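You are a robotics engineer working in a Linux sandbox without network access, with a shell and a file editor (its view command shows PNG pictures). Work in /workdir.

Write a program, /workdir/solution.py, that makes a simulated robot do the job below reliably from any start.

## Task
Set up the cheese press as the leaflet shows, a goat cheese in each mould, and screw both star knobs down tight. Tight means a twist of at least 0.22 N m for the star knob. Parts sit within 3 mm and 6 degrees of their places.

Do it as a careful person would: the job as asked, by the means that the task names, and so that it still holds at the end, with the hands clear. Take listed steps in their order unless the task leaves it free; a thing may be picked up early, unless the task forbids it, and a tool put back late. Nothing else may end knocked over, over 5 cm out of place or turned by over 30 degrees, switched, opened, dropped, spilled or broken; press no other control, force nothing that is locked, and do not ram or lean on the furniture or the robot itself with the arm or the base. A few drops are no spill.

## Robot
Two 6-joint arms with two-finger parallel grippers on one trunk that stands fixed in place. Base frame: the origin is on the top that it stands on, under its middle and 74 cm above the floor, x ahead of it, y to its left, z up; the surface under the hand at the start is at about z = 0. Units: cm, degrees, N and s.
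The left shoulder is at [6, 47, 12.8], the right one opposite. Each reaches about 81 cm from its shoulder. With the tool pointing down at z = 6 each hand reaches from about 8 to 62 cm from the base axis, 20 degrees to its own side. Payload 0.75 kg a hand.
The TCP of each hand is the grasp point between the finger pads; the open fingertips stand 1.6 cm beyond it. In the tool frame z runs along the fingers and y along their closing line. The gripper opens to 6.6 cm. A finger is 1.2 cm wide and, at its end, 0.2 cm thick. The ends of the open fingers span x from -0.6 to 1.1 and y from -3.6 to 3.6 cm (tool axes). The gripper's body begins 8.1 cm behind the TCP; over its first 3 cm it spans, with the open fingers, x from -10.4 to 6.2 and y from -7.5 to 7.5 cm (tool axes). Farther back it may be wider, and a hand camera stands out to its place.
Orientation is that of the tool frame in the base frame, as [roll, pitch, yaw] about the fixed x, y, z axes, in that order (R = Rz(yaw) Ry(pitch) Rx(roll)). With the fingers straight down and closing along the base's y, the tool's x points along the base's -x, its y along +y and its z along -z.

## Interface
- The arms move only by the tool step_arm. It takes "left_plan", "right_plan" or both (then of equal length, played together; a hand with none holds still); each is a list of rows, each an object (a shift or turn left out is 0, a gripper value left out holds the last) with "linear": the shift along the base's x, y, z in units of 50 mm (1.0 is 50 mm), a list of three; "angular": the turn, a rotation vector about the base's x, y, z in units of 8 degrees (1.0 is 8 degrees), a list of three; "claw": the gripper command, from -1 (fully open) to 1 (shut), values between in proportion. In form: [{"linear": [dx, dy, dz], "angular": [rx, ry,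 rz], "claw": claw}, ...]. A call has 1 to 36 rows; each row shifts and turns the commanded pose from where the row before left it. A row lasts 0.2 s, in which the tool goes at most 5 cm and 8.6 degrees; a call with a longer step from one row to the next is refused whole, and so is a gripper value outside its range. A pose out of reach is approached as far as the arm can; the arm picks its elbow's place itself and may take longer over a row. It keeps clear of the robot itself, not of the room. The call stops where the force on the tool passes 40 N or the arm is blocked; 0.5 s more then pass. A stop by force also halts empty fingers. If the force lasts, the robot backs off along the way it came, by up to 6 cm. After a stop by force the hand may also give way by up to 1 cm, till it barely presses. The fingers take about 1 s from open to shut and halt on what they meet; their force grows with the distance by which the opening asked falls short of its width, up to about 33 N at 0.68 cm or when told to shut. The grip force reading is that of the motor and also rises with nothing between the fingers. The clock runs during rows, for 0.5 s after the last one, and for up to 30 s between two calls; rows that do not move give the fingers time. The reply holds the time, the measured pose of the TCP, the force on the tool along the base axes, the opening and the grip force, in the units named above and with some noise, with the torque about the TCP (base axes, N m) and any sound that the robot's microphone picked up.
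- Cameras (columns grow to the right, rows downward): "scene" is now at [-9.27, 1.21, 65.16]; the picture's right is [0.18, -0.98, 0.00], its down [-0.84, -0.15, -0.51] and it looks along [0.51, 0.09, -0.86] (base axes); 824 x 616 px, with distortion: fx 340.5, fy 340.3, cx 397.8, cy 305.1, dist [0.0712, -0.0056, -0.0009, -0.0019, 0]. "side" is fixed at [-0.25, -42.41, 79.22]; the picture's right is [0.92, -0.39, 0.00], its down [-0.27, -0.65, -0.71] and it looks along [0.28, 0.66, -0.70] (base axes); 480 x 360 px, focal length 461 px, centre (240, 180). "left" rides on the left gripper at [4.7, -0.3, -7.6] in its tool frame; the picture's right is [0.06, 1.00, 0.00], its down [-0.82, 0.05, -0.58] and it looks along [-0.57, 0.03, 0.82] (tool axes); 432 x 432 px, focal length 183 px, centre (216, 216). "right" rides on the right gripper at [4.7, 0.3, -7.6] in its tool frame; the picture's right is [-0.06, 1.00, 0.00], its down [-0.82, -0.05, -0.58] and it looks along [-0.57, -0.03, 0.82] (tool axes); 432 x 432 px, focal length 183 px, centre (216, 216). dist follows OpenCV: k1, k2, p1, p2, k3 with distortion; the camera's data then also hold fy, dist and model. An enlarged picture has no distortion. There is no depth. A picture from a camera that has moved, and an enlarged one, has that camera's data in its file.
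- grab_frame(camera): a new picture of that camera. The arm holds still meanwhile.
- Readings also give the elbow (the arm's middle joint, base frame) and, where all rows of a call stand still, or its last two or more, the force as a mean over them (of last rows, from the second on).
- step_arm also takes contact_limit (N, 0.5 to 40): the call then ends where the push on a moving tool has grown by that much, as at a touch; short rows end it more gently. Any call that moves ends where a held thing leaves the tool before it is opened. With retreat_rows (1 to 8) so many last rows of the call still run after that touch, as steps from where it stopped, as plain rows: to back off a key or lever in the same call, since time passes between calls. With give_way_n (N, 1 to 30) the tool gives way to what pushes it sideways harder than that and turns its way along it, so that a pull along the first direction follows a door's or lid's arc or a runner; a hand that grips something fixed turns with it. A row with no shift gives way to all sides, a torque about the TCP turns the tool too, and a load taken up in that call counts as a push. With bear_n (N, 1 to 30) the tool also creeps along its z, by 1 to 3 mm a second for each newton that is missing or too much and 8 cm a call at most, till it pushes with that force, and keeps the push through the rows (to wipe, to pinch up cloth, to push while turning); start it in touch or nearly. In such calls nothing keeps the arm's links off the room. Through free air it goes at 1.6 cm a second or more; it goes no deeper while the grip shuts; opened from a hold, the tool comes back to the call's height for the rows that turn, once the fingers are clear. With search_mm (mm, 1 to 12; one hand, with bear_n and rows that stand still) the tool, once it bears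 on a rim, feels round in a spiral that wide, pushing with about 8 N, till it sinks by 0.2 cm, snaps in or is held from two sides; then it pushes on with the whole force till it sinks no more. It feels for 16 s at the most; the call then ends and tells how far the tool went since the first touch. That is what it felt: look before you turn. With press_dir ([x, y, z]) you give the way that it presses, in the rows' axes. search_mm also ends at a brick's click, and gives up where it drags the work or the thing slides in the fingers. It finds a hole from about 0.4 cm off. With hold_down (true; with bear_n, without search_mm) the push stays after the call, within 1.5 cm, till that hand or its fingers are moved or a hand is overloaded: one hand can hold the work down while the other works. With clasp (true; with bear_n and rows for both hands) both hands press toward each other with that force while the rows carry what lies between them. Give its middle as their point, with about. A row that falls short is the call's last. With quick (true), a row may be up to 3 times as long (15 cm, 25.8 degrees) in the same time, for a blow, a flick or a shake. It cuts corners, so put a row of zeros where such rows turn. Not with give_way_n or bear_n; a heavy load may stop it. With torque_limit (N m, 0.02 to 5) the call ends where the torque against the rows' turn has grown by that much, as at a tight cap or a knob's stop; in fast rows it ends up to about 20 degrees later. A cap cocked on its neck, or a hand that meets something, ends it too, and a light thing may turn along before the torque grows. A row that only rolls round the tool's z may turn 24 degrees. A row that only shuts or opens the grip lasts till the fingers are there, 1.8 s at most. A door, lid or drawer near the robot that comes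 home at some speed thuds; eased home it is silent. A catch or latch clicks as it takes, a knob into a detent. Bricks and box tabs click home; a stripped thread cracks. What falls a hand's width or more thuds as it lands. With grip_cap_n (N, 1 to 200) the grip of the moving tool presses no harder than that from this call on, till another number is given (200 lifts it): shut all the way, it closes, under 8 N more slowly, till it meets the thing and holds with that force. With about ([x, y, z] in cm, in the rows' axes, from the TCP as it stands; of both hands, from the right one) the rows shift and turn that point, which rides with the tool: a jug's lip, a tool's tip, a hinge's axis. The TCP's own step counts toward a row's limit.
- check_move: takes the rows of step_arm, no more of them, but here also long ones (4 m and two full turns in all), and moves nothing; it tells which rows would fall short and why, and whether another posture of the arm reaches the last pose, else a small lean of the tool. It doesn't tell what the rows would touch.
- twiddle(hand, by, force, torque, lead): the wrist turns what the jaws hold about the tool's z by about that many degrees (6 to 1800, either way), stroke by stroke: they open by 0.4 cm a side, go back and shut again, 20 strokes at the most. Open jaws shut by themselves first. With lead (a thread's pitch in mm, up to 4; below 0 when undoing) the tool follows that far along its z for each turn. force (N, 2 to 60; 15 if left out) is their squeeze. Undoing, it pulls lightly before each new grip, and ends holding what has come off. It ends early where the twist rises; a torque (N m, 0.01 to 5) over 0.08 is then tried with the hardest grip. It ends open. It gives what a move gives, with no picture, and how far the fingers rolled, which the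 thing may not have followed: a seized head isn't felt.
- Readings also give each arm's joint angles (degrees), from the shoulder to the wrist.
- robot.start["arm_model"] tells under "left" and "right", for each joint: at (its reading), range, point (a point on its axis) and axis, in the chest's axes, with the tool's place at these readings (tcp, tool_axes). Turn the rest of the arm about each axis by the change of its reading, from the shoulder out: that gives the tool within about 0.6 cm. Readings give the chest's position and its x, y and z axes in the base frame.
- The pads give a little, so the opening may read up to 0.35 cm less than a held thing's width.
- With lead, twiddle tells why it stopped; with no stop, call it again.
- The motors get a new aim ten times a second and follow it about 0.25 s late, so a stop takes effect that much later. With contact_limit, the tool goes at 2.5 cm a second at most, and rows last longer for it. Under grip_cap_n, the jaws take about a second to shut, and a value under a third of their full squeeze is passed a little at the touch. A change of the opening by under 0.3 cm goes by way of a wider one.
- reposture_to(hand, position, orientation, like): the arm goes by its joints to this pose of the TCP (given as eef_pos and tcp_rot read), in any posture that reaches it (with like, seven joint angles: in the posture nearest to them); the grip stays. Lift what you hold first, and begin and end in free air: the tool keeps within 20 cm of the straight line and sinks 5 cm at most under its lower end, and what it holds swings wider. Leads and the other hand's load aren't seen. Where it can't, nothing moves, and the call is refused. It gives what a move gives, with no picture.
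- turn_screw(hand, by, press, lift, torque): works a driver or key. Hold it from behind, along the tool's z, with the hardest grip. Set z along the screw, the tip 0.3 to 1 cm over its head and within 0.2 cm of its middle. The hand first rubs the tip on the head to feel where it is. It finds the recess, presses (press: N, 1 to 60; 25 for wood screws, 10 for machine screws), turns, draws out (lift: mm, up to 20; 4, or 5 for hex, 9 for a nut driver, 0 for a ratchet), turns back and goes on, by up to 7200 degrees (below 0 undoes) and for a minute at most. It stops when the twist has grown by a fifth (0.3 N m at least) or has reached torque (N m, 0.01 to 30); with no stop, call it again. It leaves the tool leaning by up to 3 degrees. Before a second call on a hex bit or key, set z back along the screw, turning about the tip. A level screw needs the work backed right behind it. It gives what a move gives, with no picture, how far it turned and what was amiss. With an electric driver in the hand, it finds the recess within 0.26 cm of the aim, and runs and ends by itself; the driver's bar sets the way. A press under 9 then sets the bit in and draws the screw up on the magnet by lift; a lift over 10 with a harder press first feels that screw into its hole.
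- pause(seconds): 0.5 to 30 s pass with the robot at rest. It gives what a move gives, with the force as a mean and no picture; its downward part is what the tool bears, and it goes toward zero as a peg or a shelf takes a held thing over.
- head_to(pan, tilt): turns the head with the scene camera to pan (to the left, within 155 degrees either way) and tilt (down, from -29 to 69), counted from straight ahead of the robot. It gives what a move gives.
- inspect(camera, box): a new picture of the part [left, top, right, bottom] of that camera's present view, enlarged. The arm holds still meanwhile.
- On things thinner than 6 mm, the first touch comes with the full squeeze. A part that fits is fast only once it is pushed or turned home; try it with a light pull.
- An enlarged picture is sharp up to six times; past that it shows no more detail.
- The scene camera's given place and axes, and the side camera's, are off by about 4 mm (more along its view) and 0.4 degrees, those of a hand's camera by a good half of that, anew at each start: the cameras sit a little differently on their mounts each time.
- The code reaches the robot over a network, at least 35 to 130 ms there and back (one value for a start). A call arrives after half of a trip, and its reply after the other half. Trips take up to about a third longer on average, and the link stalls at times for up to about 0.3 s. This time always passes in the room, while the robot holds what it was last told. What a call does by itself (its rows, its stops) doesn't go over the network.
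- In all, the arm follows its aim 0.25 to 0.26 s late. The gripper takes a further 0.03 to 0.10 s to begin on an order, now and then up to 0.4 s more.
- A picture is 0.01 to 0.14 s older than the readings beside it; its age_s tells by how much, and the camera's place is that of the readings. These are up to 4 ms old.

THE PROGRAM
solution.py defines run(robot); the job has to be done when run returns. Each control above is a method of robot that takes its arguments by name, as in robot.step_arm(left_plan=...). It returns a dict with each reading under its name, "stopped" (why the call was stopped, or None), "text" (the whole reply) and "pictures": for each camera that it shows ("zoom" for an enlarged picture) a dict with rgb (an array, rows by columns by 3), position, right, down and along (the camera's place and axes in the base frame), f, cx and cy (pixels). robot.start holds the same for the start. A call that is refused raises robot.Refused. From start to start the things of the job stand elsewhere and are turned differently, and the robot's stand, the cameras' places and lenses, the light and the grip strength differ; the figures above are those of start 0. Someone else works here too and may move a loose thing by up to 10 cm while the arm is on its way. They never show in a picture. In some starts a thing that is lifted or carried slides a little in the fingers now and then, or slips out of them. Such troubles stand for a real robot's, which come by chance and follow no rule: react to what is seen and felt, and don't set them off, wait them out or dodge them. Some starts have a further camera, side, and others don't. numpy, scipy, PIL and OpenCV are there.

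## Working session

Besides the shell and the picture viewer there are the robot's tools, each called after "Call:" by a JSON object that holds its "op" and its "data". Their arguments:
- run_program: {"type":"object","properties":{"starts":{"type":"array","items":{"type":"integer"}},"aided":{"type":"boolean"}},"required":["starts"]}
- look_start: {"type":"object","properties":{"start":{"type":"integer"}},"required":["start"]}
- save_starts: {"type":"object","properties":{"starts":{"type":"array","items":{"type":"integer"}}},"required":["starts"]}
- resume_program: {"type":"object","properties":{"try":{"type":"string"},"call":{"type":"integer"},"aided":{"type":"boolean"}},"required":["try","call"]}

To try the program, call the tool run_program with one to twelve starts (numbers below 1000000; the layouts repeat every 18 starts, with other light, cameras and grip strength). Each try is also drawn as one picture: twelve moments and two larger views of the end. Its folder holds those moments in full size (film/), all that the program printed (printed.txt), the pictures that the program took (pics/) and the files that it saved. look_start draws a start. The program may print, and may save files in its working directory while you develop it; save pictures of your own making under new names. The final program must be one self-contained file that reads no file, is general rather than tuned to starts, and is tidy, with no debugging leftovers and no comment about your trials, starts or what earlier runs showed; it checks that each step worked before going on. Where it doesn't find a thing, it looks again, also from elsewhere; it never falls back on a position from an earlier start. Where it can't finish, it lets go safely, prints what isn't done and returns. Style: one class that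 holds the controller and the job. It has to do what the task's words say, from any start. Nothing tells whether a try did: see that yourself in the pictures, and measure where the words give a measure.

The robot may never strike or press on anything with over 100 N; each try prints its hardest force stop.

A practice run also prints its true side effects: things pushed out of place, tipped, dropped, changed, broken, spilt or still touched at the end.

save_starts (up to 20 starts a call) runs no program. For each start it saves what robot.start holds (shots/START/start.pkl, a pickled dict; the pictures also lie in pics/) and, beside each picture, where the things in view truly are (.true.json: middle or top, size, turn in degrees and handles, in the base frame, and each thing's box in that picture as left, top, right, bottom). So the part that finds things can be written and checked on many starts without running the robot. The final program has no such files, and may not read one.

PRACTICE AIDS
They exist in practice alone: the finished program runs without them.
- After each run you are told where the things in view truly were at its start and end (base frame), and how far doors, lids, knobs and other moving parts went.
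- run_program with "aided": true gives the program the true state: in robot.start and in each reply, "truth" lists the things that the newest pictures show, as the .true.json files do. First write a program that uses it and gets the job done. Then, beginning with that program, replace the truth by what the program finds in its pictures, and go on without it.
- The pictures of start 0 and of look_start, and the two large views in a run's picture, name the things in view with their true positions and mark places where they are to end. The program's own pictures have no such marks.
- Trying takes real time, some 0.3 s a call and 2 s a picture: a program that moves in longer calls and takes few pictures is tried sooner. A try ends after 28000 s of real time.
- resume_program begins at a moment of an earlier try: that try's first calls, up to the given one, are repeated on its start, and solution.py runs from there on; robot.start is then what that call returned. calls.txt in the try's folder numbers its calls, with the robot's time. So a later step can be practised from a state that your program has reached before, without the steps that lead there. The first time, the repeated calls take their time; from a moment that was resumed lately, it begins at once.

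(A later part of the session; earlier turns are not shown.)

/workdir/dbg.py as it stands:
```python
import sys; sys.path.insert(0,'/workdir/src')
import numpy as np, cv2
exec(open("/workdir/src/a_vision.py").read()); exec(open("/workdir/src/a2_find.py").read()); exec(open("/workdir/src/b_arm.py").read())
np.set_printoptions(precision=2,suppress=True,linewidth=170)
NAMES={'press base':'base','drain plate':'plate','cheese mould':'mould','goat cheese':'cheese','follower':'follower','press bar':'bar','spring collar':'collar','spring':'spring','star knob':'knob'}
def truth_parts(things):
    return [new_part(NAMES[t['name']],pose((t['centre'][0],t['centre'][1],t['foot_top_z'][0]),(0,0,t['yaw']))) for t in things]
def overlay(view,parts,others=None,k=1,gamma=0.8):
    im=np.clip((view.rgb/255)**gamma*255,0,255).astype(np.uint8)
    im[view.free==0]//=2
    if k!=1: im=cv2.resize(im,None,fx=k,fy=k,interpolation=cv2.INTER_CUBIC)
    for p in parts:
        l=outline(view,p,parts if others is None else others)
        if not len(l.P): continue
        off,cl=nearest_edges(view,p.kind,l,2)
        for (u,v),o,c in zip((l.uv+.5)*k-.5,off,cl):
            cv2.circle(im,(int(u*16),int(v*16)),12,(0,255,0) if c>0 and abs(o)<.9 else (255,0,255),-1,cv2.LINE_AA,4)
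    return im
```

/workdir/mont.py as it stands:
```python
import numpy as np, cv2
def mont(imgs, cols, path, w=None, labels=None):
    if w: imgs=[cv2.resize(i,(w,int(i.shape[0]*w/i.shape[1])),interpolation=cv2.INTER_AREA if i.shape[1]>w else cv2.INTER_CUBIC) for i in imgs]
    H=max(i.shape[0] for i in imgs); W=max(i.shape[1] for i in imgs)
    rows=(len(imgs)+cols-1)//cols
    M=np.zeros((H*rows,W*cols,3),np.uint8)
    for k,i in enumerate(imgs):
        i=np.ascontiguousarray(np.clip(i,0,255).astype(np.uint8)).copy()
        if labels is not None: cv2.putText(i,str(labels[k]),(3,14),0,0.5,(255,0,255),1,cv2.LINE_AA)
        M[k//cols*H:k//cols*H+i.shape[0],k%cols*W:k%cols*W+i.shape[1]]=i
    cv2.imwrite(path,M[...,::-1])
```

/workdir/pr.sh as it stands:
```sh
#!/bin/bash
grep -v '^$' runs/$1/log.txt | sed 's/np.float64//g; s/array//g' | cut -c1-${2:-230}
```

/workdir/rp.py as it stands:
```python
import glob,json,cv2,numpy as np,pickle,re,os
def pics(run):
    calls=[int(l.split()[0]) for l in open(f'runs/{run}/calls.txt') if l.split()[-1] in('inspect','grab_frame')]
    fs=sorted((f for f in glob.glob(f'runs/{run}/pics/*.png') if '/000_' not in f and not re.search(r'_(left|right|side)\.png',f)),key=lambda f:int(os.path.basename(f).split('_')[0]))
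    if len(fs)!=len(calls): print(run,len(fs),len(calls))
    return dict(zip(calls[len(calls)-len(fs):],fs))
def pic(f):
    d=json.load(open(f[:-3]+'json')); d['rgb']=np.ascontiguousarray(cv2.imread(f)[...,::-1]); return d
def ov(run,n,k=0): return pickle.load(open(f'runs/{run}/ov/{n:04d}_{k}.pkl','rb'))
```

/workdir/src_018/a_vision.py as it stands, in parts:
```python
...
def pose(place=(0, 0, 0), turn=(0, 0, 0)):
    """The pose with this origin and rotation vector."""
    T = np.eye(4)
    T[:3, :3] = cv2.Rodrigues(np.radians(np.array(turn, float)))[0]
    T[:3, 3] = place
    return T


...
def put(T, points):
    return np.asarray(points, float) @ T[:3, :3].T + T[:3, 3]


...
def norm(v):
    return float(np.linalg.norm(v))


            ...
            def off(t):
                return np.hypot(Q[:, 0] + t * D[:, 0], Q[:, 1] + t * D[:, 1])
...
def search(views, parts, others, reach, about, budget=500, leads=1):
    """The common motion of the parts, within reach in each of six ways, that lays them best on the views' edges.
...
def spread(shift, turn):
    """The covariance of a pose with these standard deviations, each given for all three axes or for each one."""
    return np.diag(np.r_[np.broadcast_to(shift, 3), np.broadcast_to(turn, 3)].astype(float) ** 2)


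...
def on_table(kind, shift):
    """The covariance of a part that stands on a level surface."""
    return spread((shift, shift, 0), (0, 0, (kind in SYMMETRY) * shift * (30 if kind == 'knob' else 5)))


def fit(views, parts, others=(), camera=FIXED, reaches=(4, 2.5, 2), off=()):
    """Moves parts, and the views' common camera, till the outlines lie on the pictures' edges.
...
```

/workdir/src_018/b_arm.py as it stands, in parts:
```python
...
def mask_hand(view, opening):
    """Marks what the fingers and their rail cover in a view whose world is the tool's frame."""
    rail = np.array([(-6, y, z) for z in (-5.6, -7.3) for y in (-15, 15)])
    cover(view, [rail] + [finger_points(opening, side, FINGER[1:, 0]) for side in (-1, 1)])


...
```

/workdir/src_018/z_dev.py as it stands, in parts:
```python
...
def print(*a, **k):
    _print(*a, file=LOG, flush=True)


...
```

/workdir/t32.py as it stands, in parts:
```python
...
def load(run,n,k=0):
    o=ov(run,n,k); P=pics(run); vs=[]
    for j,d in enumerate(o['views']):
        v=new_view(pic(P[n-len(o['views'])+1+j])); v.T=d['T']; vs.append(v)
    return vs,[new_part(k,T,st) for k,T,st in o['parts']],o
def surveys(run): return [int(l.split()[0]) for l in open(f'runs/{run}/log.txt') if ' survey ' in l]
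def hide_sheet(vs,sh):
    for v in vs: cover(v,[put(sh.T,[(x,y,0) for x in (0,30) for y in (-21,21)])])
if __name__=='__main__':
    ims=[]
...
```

View /workdir/pics/a.png

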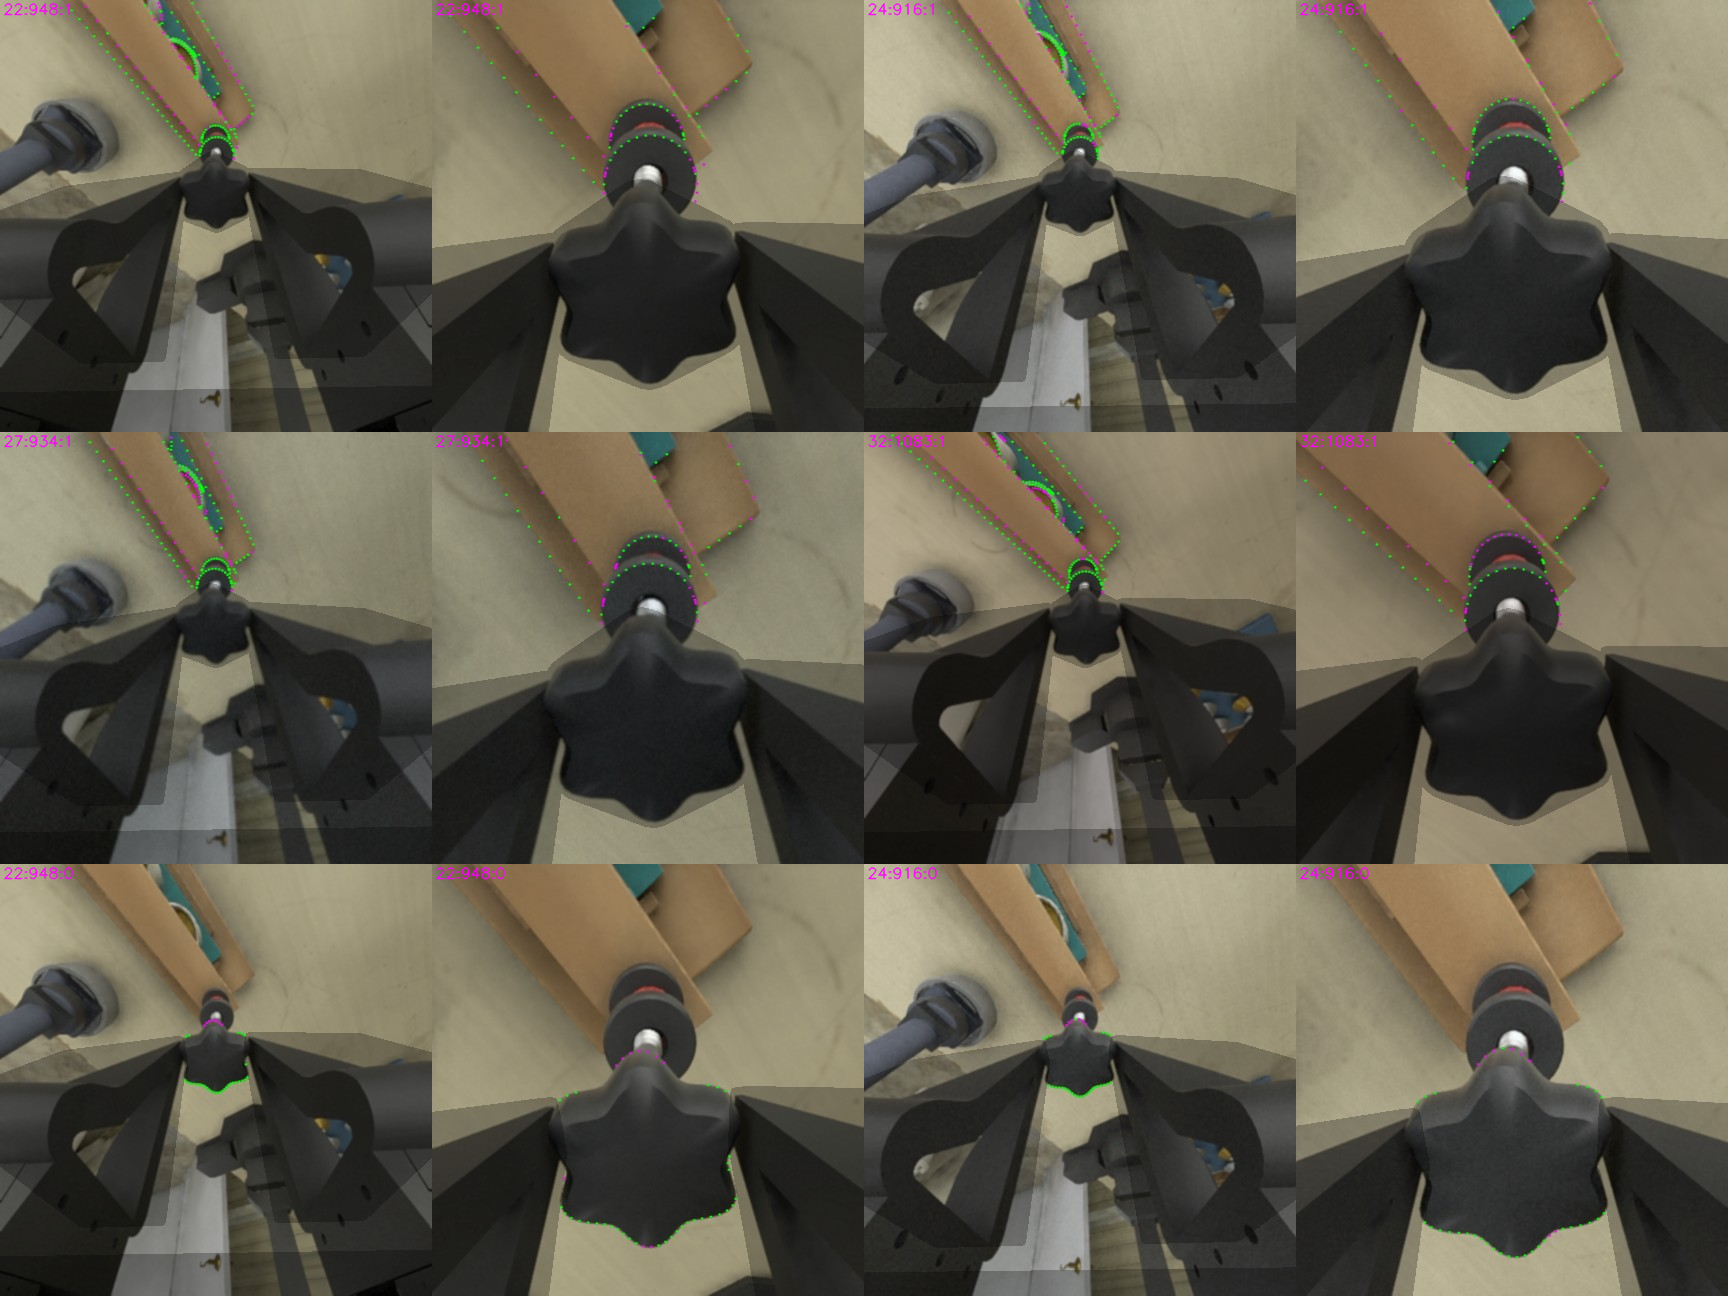

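```bash
cd /workdir; cat > t39.py <<'E'
from t32 import *
import re
def hv(run,n,k,name):
    vs,ps,o=load(run,n,k); a=[a for a in o['arms'] if a['name']==name][0]
    for v in vs:
        T=v.T; v.T=a['mount']; mask_hand(v,a['opening']); v.T=T
    return vs,ps,a
if __name__=='__main__':
  rows=[]
  for s in (18,19,21,23,26,28):
    run=f'018_start{s}'; L=open(f'runs/{run}/log.txt').read().split('\n'); turns={}
    for i,l in enumerate(L):
        if 'MISHAP a knob' in l: break
        m=re.search(r'roll (\w+) by (-?\d+)',l)
        if m and (int(m.group(2))>0)==(m.group(1)=='right') and abs(int(m.group(2)))>200: turns[m.group(1)]=turns.get(m.group(1),0)+abs(int(m.group(2)))/360
        if ' look ' in l and '*kno' in l and 'roll' in L[i-1]:
            n=int(l.split()[0]); name=l.split()[3]
            vs,ps,a=hv(run,n,0,name); knob=ps[-1]; marks=ps[:-1]; base=[p for p in ps if p.kind=='base'][0]
            rod=min(put(base.T,[(k*13.5,0,0) for k in(-1,1)]),key=lambda r:norm((r-knob.T[:3,3])[:2]))
            cols=[p for p in marks if p.kind in('collar','spring') and norm((p.T[:3,3]-rod)[:2])<1]
            for p in cols: p.T=pose((*rod[:2],p.T[2,3]))
            T0=vs[0].T
            fit(vs,[(p,on_table(p.kind,.03 if p.kind!='base' else 0)) for p in marks],ps,spread(.3,.3),(4,3,2,2))
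            fit(vs,[(knob,spread(.5,(0,0,3)))],ps,reaches=(5,4,3,2))
            d=(rod-vs[0].T[:3,3])[:2]; d/=norm(d); off=(knob.T[:3,3]-rod)[:2]
            rows.append((name=='left',turns.get(name,0),off@d,off@(-d[1],d[0]),knob.T[2,3]-(18.6-.125*turns.get(name,0)),vs[0].T[2,3]-T0[2,3],knob.score,vs[0].T[2,3]-knob.T[2,3],norm((rod-vs[0].T[:3,3])[:2])))
            print(s,n,np.array(rows[-1]))
  R=np.array(rows)
  for k in(0,1): print(np.median(R[R[:,0]==k],0),R[R[:,0]==k].std(0))
E
python3 t39.py | tail -50
```

```text
23 968 [ 1.    0.92 -0.15 -0.   -0.11 -0.11  0.83  9.7   4.74]
23 976 [ 1.    1.75 -0.14  0.01 -0.09 -0.09  0.81 10.77  5.06]
23 983 [ 1.    1.75 -0.14 -0.01 -0.11 -0.13  0.87 13.18  5.05]
23 990 [ 0.    1.75  0.04 -0.07 -0.15 -0.08  0.86 13.16  4.72]
23 1006 [ 1.    2.59 -0.04  0.04 -0.19 -0.11  0.53 10.3   4.77]
23 1010 [ 0.    2.59 -0.   -0.06 -0.09 -0.07  0.86 10.37  4.9 ]
23 1024 [ 1.    3.42 -0.15  0.02 -0.15 -0.15  0.68 10.26  5.1 ]
23 1028 [ 0.    3.42  0.02 -0.06 -0.13 -0.11  0.89 10.29  4.72]
23 1042 [ 1.    4.26 -0.16  0.02 -0.06 -0.08  0.81 10.28  4.75]
23 1046 [ 0.    4.26  0.06 -0.06 -0.11 -0.05  0.81 10.11  4.71]
23 1064 [ 1.    5.09 -0.16  0.   -0.07 -0.08  0.75 10.59  4.61]
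23 1068 [ 0.    5.09  0.06 -0.1  -0.1  -0.08  0.88 10.38  4.82]
23 1084 [ 1.    5.93 -0.11  0.02 -0.05 -0.07  0.72 10.21  4.94]
23 1088 [ 0.    5.93  0.07 -0.12 -0.01 -0.03  0.85 10.11  4.43]
26 1085 [ 0.    0.92 -0.06 -0.05 -0.08 -0.06  0.88  9.34  4.61]
26 1094 [ 0.    1.75 -0.07 -0.04 -0.07 -0.05  0.88  9.88  4.48]
26 1134 [ 1.    0.92 -0.1  -0.05 -0.1  -0.09  0.87  9.34  4.43]
26 1143 [ 1.    1.76 -0.11 -0.04 -0.12 -0.12  0.82  9.6   4.63]
26 1150 [ 1.    1.76 -0.04 -0.04 -0.01  0.01  0.87 13.33  4.44]
26 1158 [ 0.    1.75 -0.01 -0.02 -0.18 -0.13  0.87 13.06  4.7 ]
26 1175 [ 1.    2.59 -0.08 -0.02 -0.11 -0.1   0.79  9.78  4.59]
26 1179 [ 0.    2.59 -0.02 -0.03 -0.1  -0.07  0.86 10.18  4.53]
26 1195 [ 1.    3.43 -0.08 -0.03 -0.15 -0.14  0.73  9.83  4.73]
26 1199 [ 0.    3.43  0.02 -0.03 -0.06 -0.    0.88 10.14  4.47]
26 1215 [ 1.    4.26 -0.05 -0.02 -0.07 -0.05  0.78  9.95  4.46]
26 1219 [ 0.    4.26  0.   -0.05 -0.04 -0.02  0.9  10.16  4.21]
26 1235 [ 1.    5.1  -0.06 -0.02 -0.1  -0.1   0.7   9.9   4.69]
26 1239 [ 0.    5.1   0.03 -0.07 -0.08 -0.04  0.88 10.23  4.46]
26 1256 [ 1.    5.93 -0.02 -0.03 -0.05 -0.04  0.68  9.82  4.43]
26 1260 [ 0.    5.94  0.07 -0.05 -0.04 -0.01  0.82  9.49  4.6 ]
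26 1278 [ 1.    6.77  0.   -0.05  0.08 -0.02  0.78 10.07  4.44]
26 1282 [ 0.    6.78  0.08 -0.08  0.07 -0.01  0.88 10.06  4.18]
28 910 [ 0.    0.91 -0.07 -0.05 -0.16 -0.1   0.89  9.46  4.86]
28 919 [ 0.    1.75 -0.08 -0.04 -0.15 -0.11  0.88 10.04  4.66]
28 955 [ 1.    0.92 -0.19  0.02 -0.05 -0.06  0.82  9.72  4.95]
28 964 [ 1.    1.75 -0.17  0.02 -0.09 -0.11  0.82  9.81  5.11]
28 971 [ 1.    1.75 -0.19  0.03 -0.07 -0.08  0.87 13.61  5.01]
28 978 [ 0.    1.75  0.01 -0.01 -0.16 -0.05  0.89 13.13  4.56]
28 995 [ 1.    2.59 -0.16  0.02 -0.14 -0.15  0.83  9.87  4.73]
28 999 [ 0.    2.59 -0.08 -0.01 -0.1  -0.07  0.88 10.09  4.68]
28 1017 [ 1.    3.42 -0.15  0.01 -0.21 -0.24  0.84  9.83  5.1 ]
28 1021 [ 0.    3.43 -0.08 -0.01 -0.11 -0.09  0.88 10.19  4.67]
28 1039 [ 1.    4.26 -0.18  0.03 -0.16 -0.18  0.76 10.02  5.4 ]
28 1043 [ 0.    4.26 -0.09  0.   -0.1  -0.06  0.88 10.15  4.82]
28 1059 [ 1.    5.09 -0.17  0.02 -0.14 -0.17  0.8  10.22  5.37]
28 1063 [ 0.    5.11 -0.08  0.   -0.09 -0.06  0.89 10.12  4.73]
28 1079 [ 1.    5.92 -0.11  0.01 -0.08 -0.08  0.81 10.27  5.09]
28 1083 [ 0.    5.95 -0.04 -0.   -0.08 -0.04  0.92 10.24  4.62]
[ 0.    3.41 -0.02 -0.01 -0.11 -0.07  0.88 10.18  4.68] [0.   1.72 0.05 0.05 0.05 0.04 0.02 1.02 0.2 ]
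[ 1.    3.42 -0.1   0.   -0.09 -0.09  0.81 10.01  4.9 ] [0.   1.72 0.05 0.03 0.07 0.07 0.07 1.15 0.27]
```

```bash
cd /workdir; ./pr.sh 018_start25 210 | grep -v steer | head -70; ./pr.sh 018_start29 210 | grep -v steer | head -70
```

```text
   6   11 leaflet [51.11 13.64] 1.0
   8   11    press [-0.03 -0.01  0.    0.    0.   -0.11] [ 0.07 -0.07 -0.1   0.09  0.07 -0.02] 0.98 0.88
  10   11    press [-0.01  0.01  0.    0.    0.   -0.07] [ 0.02 -0.03 -0.01  0.05  0.01 -0.01] 0.98 0.87
  10   11 survey {} bas(18.5,5.1):0.87 pla(33.5,2.1):0.99 bar(47.3,5.1):0.98 boa(32.4,36.5):0.90 mou(15.0,27.3):0.92 mou(40.1,26.8):0.83 mou(29.4,26.8):0.85 che(32.5,36.5):0.99 che(40.5,37.0):1.00 che(24.5,36.1
  11   19 ======== checkpoint plate
  11   19 plan plate loose left cost 0.5 [33.54  2.14] yaw -95 [ 0.17  0.   -0.98] 
  14   25 mount left [ 0.21  0.3  -0.23  0.    0.    0.  ] 0.91
  15   25    look left [ 0.1  -0.03 -0.12 -0.61 -1.27  2.71] [0.82] kno:0.90 kno:0.91 fol:0.92 che:0.97 che:0.99 che:0.96 mou:0.68 mou:0.72 mou:0.99 boa:1.00 bar:1.00 pla:0.71 bas:0.89
  18   31    look left [-0.13  0.31 -0.37  0.18  0.02  0.17] [0.84] [-0.06  0.    0.    0.    0.    0.06] *pla:0.99 col:0.84 col:0.54 bar:1.00
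  21   32    look left [-0.   -0.01 -0.08  0.08 -0.19  0.05] [0.88] [ 0.01 -0.    0.    0.    0.    0.05] *pla:0.83 col:0.89 col:0.70
  23   34       lower 0.56 [-0.1   0.1  -0.15  0.05 -0.04  0.01] [0.7, -0.8, 4.1]
  24   35       lower 0.00 [ 0.05  0.15 -0.26  0.32  0.32 -0.05] [-5.3, 7.0, 1.5]
  27   38   gripped plate 6.16 22.6
  30   40     in hand [ 0.02  0.01  0.1  -0.25 -0.12  0.05] 0.94 315
  32   43     in hand [ 0.34 -0.01  0.69  0.25 11.71  0.15] 0.98 179
  32   43    look left [ 0.06 -0.05 -0.12  0.09 -0.04 -0.16] [0.96] bas:0.96
  34   44     in hand [ 0.4   0.    0.01  0.06 20.    0.03] 0.9 187
  34   44    look left [ 0.02  0.   -0.02 -0.11  0.04  0.07] [0.73] bas:0.80
  34   44 MISHAP the plate has turned in the fingers
Trouble: the plate has turned in the fingers.
  39   55    press [-0.    0.    0.    0.    0.   -0.01] [ 0.01 -0.02 -0.    0.02  0.01 -0.  ] 0.98 0.85
  39   55 survey {} bas(18.5,5.1):0.85 pla(28.9,48.9):0.83 bar(47.3,5.1):0.98 boa(32.4,36.5):0.90 mou(15.0,27.3):0.92 mou(40.1,26.8):0.84 mou(29.4,26.8):0.83 che(32.5,36.5):0.98 che(40.5,37.0):1.00 che(24.5,36.
  40   58 ======== checkpoint plate
  40   58 plan plate held left cost 9.2 [31.5 -0.5]
  42   63     in hand [ 0.21  0.   -0.05 -0.02 10.25 -0.03] 0.82 195
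  42   63    look left [ 0.13 -0.1  -0.06 -0.18 -0.35  0.04] [0.71] col:1.00 col:0.84 bar:1.00 bas:0.61
  45   66     in hand [ 0.   -0.    0.01 -0.02  0.03  0.11] 0.81 195
  45   66    look left [ 0.05 -0.03  0.01 -0.14  0.03  0.15] [0.71] col:0.71 bar:0.83 bas:0.70
  45   66 MISHAP the plate has turned in the fingers
Trouble: the plate has turned in the fingers.
  50   76    press [-0.  0.  0.  0.  0. -0.] [ 0.01 -0.01 -0.    0.01  0.01 -0.  ] 0.98 0.85
  50   76 survey {} bas(18.5,5.1):0.85 pla(28.8,49.0):0.83 bar(47.2,5.1):0.98 boa(32.4,36.5):0.92 mou(15.0,27.3):0.92 mou(40.1,26.9):0.83 mou(29.4,26.8):0.84 che(32.5,36.5):0.98 che(40.5,37.0):0.99 che(24.5,36.
  51   78 ======== checkpoint plate
  54   86    look left [-0.08  0.04  0.09  0.43  0.08 -0.31] [0.9] kno:0.75 bas:0.97
  54   86    stray plate 0.15 [18.52  5.09  4.26] [0. 0. 1.]
  60   95    stray plate 0.95 [28.51 43.98  1.99] [ 0.02 -0.09  1.  ]
  64  122    look left [ 0.29  0.16  0.05 -0.04 -0.12  0.14] [0.72] [ 0.02  0.05 -0.03  0.71 -0.02 -0.36] *pla:0.96 fol:0.07 fol:0.09 che:0.98 che:0.93 che:0.95 mou:0.67 boa:0.69
  64  122   examine plate False free 0.96 dz 0.47 tilt 6.3 seated 0.65 [ 0.04 -0.13]
  65  124 ======== checkpoint plate
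  65  124 MISHAP no plate can be brought to its place
Trouble: no plate can be brought to its place.
  70  134    press [-0.    0.    0.    0.    0.   -0.01] [ 0.   -0.01 -0.    0.01  0.01 -0.  ] 0.98 0.85
  70  134    gone follower [36.61 47.24  0.  ] 0.01
  70  134 survey {} bas(18.5,5.1):0.85 bar(47.2,5.1):0.98 boa(32.4,36.5):0.84 mou(15.0,27.3):0.93 mou(40.1,26.9):0.83 mou(29.4,26.8):0.83 che(32.5,36.5):0.98 che(40.5,37.0):0.99 che(24.5,36.1):0.96 fol(21.1,48.
  71  137 ======== checkpoint plate
  74  141    look left [-0.04 -0.   -0.02  0.01 -0.04  0.09] [0.75] fol:0.86 fol:0.48 che:0.98 che:0.94 che:0.99 mou:0.82 boa:0.54
  74  141    stray plate 0.96 [28.53 43.99  1.93] [ 0.02 -0.11  0.99]
  78  152    look left [-0.    0.    0.02 -0.03 -0.07  0.03] [0.89] [-0.02  0.02  0.03  0.13 -0.08  0.02] *pla:0.96 fol:0.87 fol:0.76 che:0.97 che:0.95 che:0.95 mou:0.94 boa:0.70
  78  152   examine plate False free 0.96 dz 0.46 tilt 6.3 seated 0.57 [ 0.08 -0.12]
  79  154 ======== checkpoint plate
  79  154 MISHAP no plate can be brought to its place
Trouble: no plate can be brought to its place.
  84  164    press [-0.01  0.    0.    0.    0.   -0.01] [ 0.   -0.01 -0.    0.01  0.   -0.  ] 0.98 0.85
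  84  164 survey {} bas(18.4,5.1):0.85 bar(47.2,5.1):0.98 boa(32.4,36.5):0.82 mou(15.0,27.3):0.91 mou(40.1,26.9):0.81 mou(29.4,26.8):0.84 che(32.5,36.5):0.98 che(40.5,37.0):0.99 che(24.5,36.1):0.96 fol(21.1,48.
  85  166 ======== checkpoint plate
  88  171    look left [-0.01  0.02 -0.   -0.   -0.01 -0.  ] [0.78] fol:0.84 fol:0.53 che:0.97 che:0.97 che:0.99 mou:0.86 boa:0.55
  88  171    stray plate 0.96 [28.5  43.98  1.96] [ 0.02 -0.12  0.99]
  92  181    look left [ 0.   -0.01  0.    0.02 -0.02  0.03] [0.89] [-0.01  0.    0.   -0.58 -0.27  0.05] *pla:0.96 fol:0.90 fol:0.74 che:0.98 che:0.97 che:0.95 mou:0.69 boa:0.68
  92  181   examine plate False free 0.96 dz 0.47 tilt 6.3 seated 0.56 [ 0.08 -0.13]
  93  183 ======== checkpoint plate
  93  183 MISHAP no plate can be brought to its place
Trouble: no plate can be brought to its place.
  98  194    press [-0.  0.  0.  0.  0.  0.] [ 0.   -0.   -0.    0.01  0.   -0.  ] 0.98 0.84
  98  194 survey {} bas(18.4,5.1):0.84 bar(47.2,5.1):0.97 boa(32.4,36.5):0.84 mou(15.0,27.3):0.93 mou(40.1,26.9):0.83 mou(29.4,26.8):0.84 che(32.5,36.5):0.98 che(40.5,37.0):0.98 che(24.5,36.1):0.96 fol(21.1,48.
  99  196 ======== checkpoint plate
 102  201    look left [-0.    0.01  0.01  0.01 -0.02  0.04] [0.74] fol:0.88 fol:0.50 che:0.95 che:0.94 che:0.97 mou:0.94 boa:0.51
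 102  201    stray plate 0.96 [28.49 43.98  1.96] [ 0.02 -0.12  0.99]
 106  211    look left [-0.01  0.    0.    0.02 -0.04 -0.01] [0.89] [-0.    0.    0.01 -0.27 -0.18  0.07] *pla:0.96 fol:0.88 fol:0.80 che:0.98 che:0.93 che:0.95 mou:0.80 boa:0.71
 106  211   examine plate False free 0.96 dz 0.48 tilt 6.4 seated 0.59 [ 0.08 -0.13]
 107  214 ======== checkpoint plate
   6   10 leaflet [52.11 13.89] 0.95
   8   10    press [-0.04 -0.01  0.    0.    0.   -0.25] [ 0.19 -0.08 -0.07  0.1   0.2  -0.03] 0.97 0.76
  10   10    press [-0.    0.01  0.    0.    0.    0.02] [ 0.02 -0.02  0.    0.02  0.02 -0.01] 0.98 0.74
  10   10 survey {} bas(19.5,4.4):0.74 pla(34.4,-3.9):0.96 bar(47.0,4.7):0.98 boa(28.2,36.0):0.89 mou(29.0,25.3):0.91 mou(36.9,25.1):0.81 mou(13.0,25.2):0.86 che(36.3,35.8):0.99 che(28.3,36.0):0.98 che(20.3,36.
  11   18 ======== checkpoint plate
  11   18 plan plate loose right cost 0.5 [34.44 -3.89] yaw 89 [ 0.17  0.   -0.98] 
  14   24 mount right [-0.02  0.04  0.04  0.    0.    0.  ] 1.0
  15   24    look right [-0.11 -0.38 -0.06 -0.21  2.63  5.78] [0.83] col:0.97 kno:0.93 mou:0.61 boa:1.00 bar:0.98 pla:0.89 bas:0.81
  18   28    look right [ 0.12  0.16 -0.03 -0.1  -0.23  0.2 ] [0.59] [0.2  0.33 0.   0.   0.   2.  ] *pla:0.14 col:1.00 col:1.00 col:1.00 kno:0.40 kno:0.57 spr:0.77 spr:0.79 che:0.93 che:0.94 mou:0.53 mou:0.55 
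  18   28 MISHAP the plate is not where it was
Trouble: the plate is not where it was.
  23   38    press [ 0.   -0.    0.    0.    0.    0.04] [ 0.01 -0.    0.    0.01  0.02 -0.  ] 0.98 0.82
  23   38    gone plate [34.44 -3.89  0.  ] 0.08
  23   38 survey {} bas(19.5,4.4):0.82 bar(47.0,4.7):0.99 boa(28.2,36.0):0.90 mou(29.0,25.3):0.89 mou(36.9,25.1):0.81 mou(13.0,25.2):0.87 che(36.3,35.8):0.99 che(28.3,36.0):0.97 che(20.3,36.3):0.99 fol(30.3,48.
  24   41 ======== checkpoint plate
  24   41 plan plate loose left cost 2.3 [29.63  2.49] yaw -89 [ 0.  0. -1.] 
  27   47 mount left [-0.05 -0.13 -0.03  0.    0.    0.  ] 0.72
  28   47    look left [ 0.81  0.39 -0.18  2.66 -3.44 -1.43] [0.87] kno:0.80 fol:0.90 fol:0.90 che:0.97 che:1.00 che:0.98 mou:1.00 mou:0.61 mou:0.96 boa:1.00 bar:1.00 bas:0.88
  31   53    look left [-0.31 -0.03  0.08  0.08  0.11 -0.09] [0.9] [ 0.08  0.05  0.    0.    0.   -0.14] *pla:0.98 col:0.98 col:0.97 col:0.82 bas:0.77
  34   55    look left [ 0.01  0.06 -0.05  0.1   0.   -0.04] [0.88] [0.06 0.03 0.   0.   0.   0.07] *pla:0.94 col:1.00 col:0.86 bas:0.88
  37   58       lower 0.55 [-0.03  0.04  0.02 -0.18 -0.18  0.19] [-0.7, 1.9, 2.6]
  38   59       lower 0.00 [-0.07 -0.   -0.01 -0.09  0.04  0.15] [-3.2, 5.1, 1.3]
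  39   61   gripped plate 6.16 22.7
  42   62     in hand [ 0.04  0.03  0.05 -0.1   0.19  0.11] 0.95 280
     <43 step_arm: stopped in row 11 (left hand): the held thing left the tool; the commanded pose is now the measured one>
  43   65 MISHAP the plate has slipped out of the fingers
Trouble: the plate has slipped out of the fingers.
  49   78    press [-0.03  0.02  0.    0.    0.   -0.02] [-0.02  0.01 -0.    0.01  0.01  0.01] 0.81 0.67
  49   78    stray plate 0.99 [21.58  3.34  4.29] [0.02 0.01 1.  ]
  49   78 survey {} bas(19.5,4.4):0.67 bar(46.9,4.7):0.99 boa(28.2,36.0):0.91 mou(29.0,25.3):0.91 mou(36.9,25.1):0.81 mou(12.9,25.3):0.87 che(36.3,35.8):0.98 che(28.3,36.0):1.00 che(20.3,36.3):0.99 fol(30.3,48.
  50   94 ======== checkpoint plate
  53  102    look left [-0.07  0.    0.01 -0.09  0.04  0.08] [0.68] col:0.87 col:0.84 kno:0.66 bas:0.37
  53  102    stray plate 0.98 [21.53  3.37  4.34] [0.01 0.   1.  ]
  57  111    look left [-0.    0.01  0.   -0.04 -0.01 -0.04] [0.81] [ 0.   -0.02  0.01 -0.04 -0.51  0.02] *pla:0.96 col:0.94 col:0.87 kno:0.68 bas:0.97
  58  113 ======== checkpoint plate
  58  113 MISHAP no plate can be brought to its place
Trouble: no plate can be brought to its place.
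  63  127    press [-0.    0.    0.    0.    0.    0.01] [ 0.01 -0.   -0.    0.    0.01 -0.  ] 0.98 0.81
  63  127 survey {} bas(19.5,4.4):0.81 bar(46.9,4.7):0.99 boa(28.1,36.0):0.81 mou(29.0,25.3):0.91 mou(36.9,25.1):0.79 mou(12.9,25.3):0.85 che(36.2,35.8):0.96 che(28.3,36.1):0.98 che(20.3,36.3):0.94 fol(30.3,48.
  64  130 ======== checkpoint plate
  67  138    look left [ 0.01  0.01 -0.01 -0.02 -0.04 -0.01] [0.67] col:0.87 col:0.84 kno:0.70 bas:0.33
  67  138    stray plate 0.99 [21.52  3.37  4.33] [0. 0. 1.]
  71  147    look left [-0.03  0.02 -0.03 -0.    0.03  0.01] [0.82] [-0.01  0.    0.01  0.03 -0.22 -0.01] *pla:0.97 col:0.95 col:0.87 kno:0.63 bas:0.97
  72  149 ======== checkpoint plate
  72  149 MISHAP no plate can be brought to its place
Trouble: no plate can be brought to its place.
  77  163    press [-0.01  0.    0.    0.    0.   -0.02] [ 0.01 -0.   -0.    0.    0.01  0.  ] 0.98 0.8
  77  163 survey {} bas(19.5,4.4):0.80 bar(46.9,4.7):0.99 boa(28.2,36.0):0.83 mou(29.0,25.3):0.92 mou(36.9,25.1):0.80 mou(12.9,25.3):0.86 che(36.2,35.8):0.97 che(28.3,36.1):0.99 che(20.3,36.3):0.95 fol(30.3,48.
  78  166 ======== checkpoint plate
  81  173    look left [-0.02  0.01  0.    0.02  0.01 -0.04] [0.72] col:0.98 col:0.85 kno:0.78 bas:0.37
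  81  173    stray plate 0.98 [21.52  3.39  4.34] [0. 0. 1.]
  85  183    look left [ 0.    0.   -0.01 -0.02 -0.03  0.05] [0.81] [-0.01 -0.01 -0.01  0.01 -0.17 -0.  ] *pla:0.96 col:0.97 col:0.84 kno:0.61 bas:0.91
  86  185 ======== checkpoint plate
  86  185 MISHAP no plate can be brought to its place
Trouble: no plate can be brought to its place.
  91  199    press [-0.   -0.    0.    0.    0.    0.02] [ 0.   -0.   -0.    0.01  0.   -0.  ] 0.98 0.82
  91  199 survey {} bas(19.5,4.4):0.82 bar(46.9,4.7):0.98 boa(28.2,36.0):0.84 mou(29.0,25.3):0.92 mou(36.9,25.1):0.81 mou(12.9,25.3):0.84 che(36.2,35.8):0.97 che(28.3,36.1):1.00 che(20.3,36.3):0.96 fol(30.3,48.
  92  202 ======== checkpoint plate
  95  209    look left [-0.03 -0.01  0.01 -0.03  0.01 -0.  ] [0.67] col:0.98 col:0.82 kno:0.62 bas:0.35
  95  209    stray plate 0.98 [21.5   3.38  4.33] [0. 0. 1.]
  99  219    look left [-0.01  0.01 -0.    0.    0.01  0.04] [0.81] [ 0.01  0.    0.   -0.05 -0.27 -0.03] *pla:0.95 col:0.95 col:0.84 kno:0.62 bas:0.92
 100  221 ======== checkpoint plate
 100  221 MISHAP no plate can be brought to its place
Trouble: no plate can be brought to its place.
 105  235    press [-0.    0.    0.    0.    0.    0.01] [ 0. -0. -0.  0.  0. -0.] 0.98 0.81
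 105  235 survey {} bas(19.5,4.4):0.81 bar(46.9,4.7):0.98 boa(28.1,36.0):0.91 mou(28.9,25.3):0.92 mou(36.9,25.1):0.80 mou(12.9,25.3):0.83 che(36.2,35.8):0.99 che(28.3,36.1):1.00 che(20.3,36.3):0.94 fol(30.3,48.
 106  237 ======== checkpoint plate
 109  245    look left [ 0.   -0.02 -0.01 -0.03  0.01  0.  ] [0.67] col:0.83 col:0.85 kno:0.63 bas:0.37
 109  245    stray plate 0.99 [21.5   3.36  4.32] [0. 0. 1.]
 113  255    look left [-0.    0.    0.   -0.06 -0.02  0.  ] [0.83] [ 0.    0.01  0.   -0.11 -0.19 -0.06] *pla:0.97 col:0.97 col:0.86 kno:0.73 bas:0.97
```

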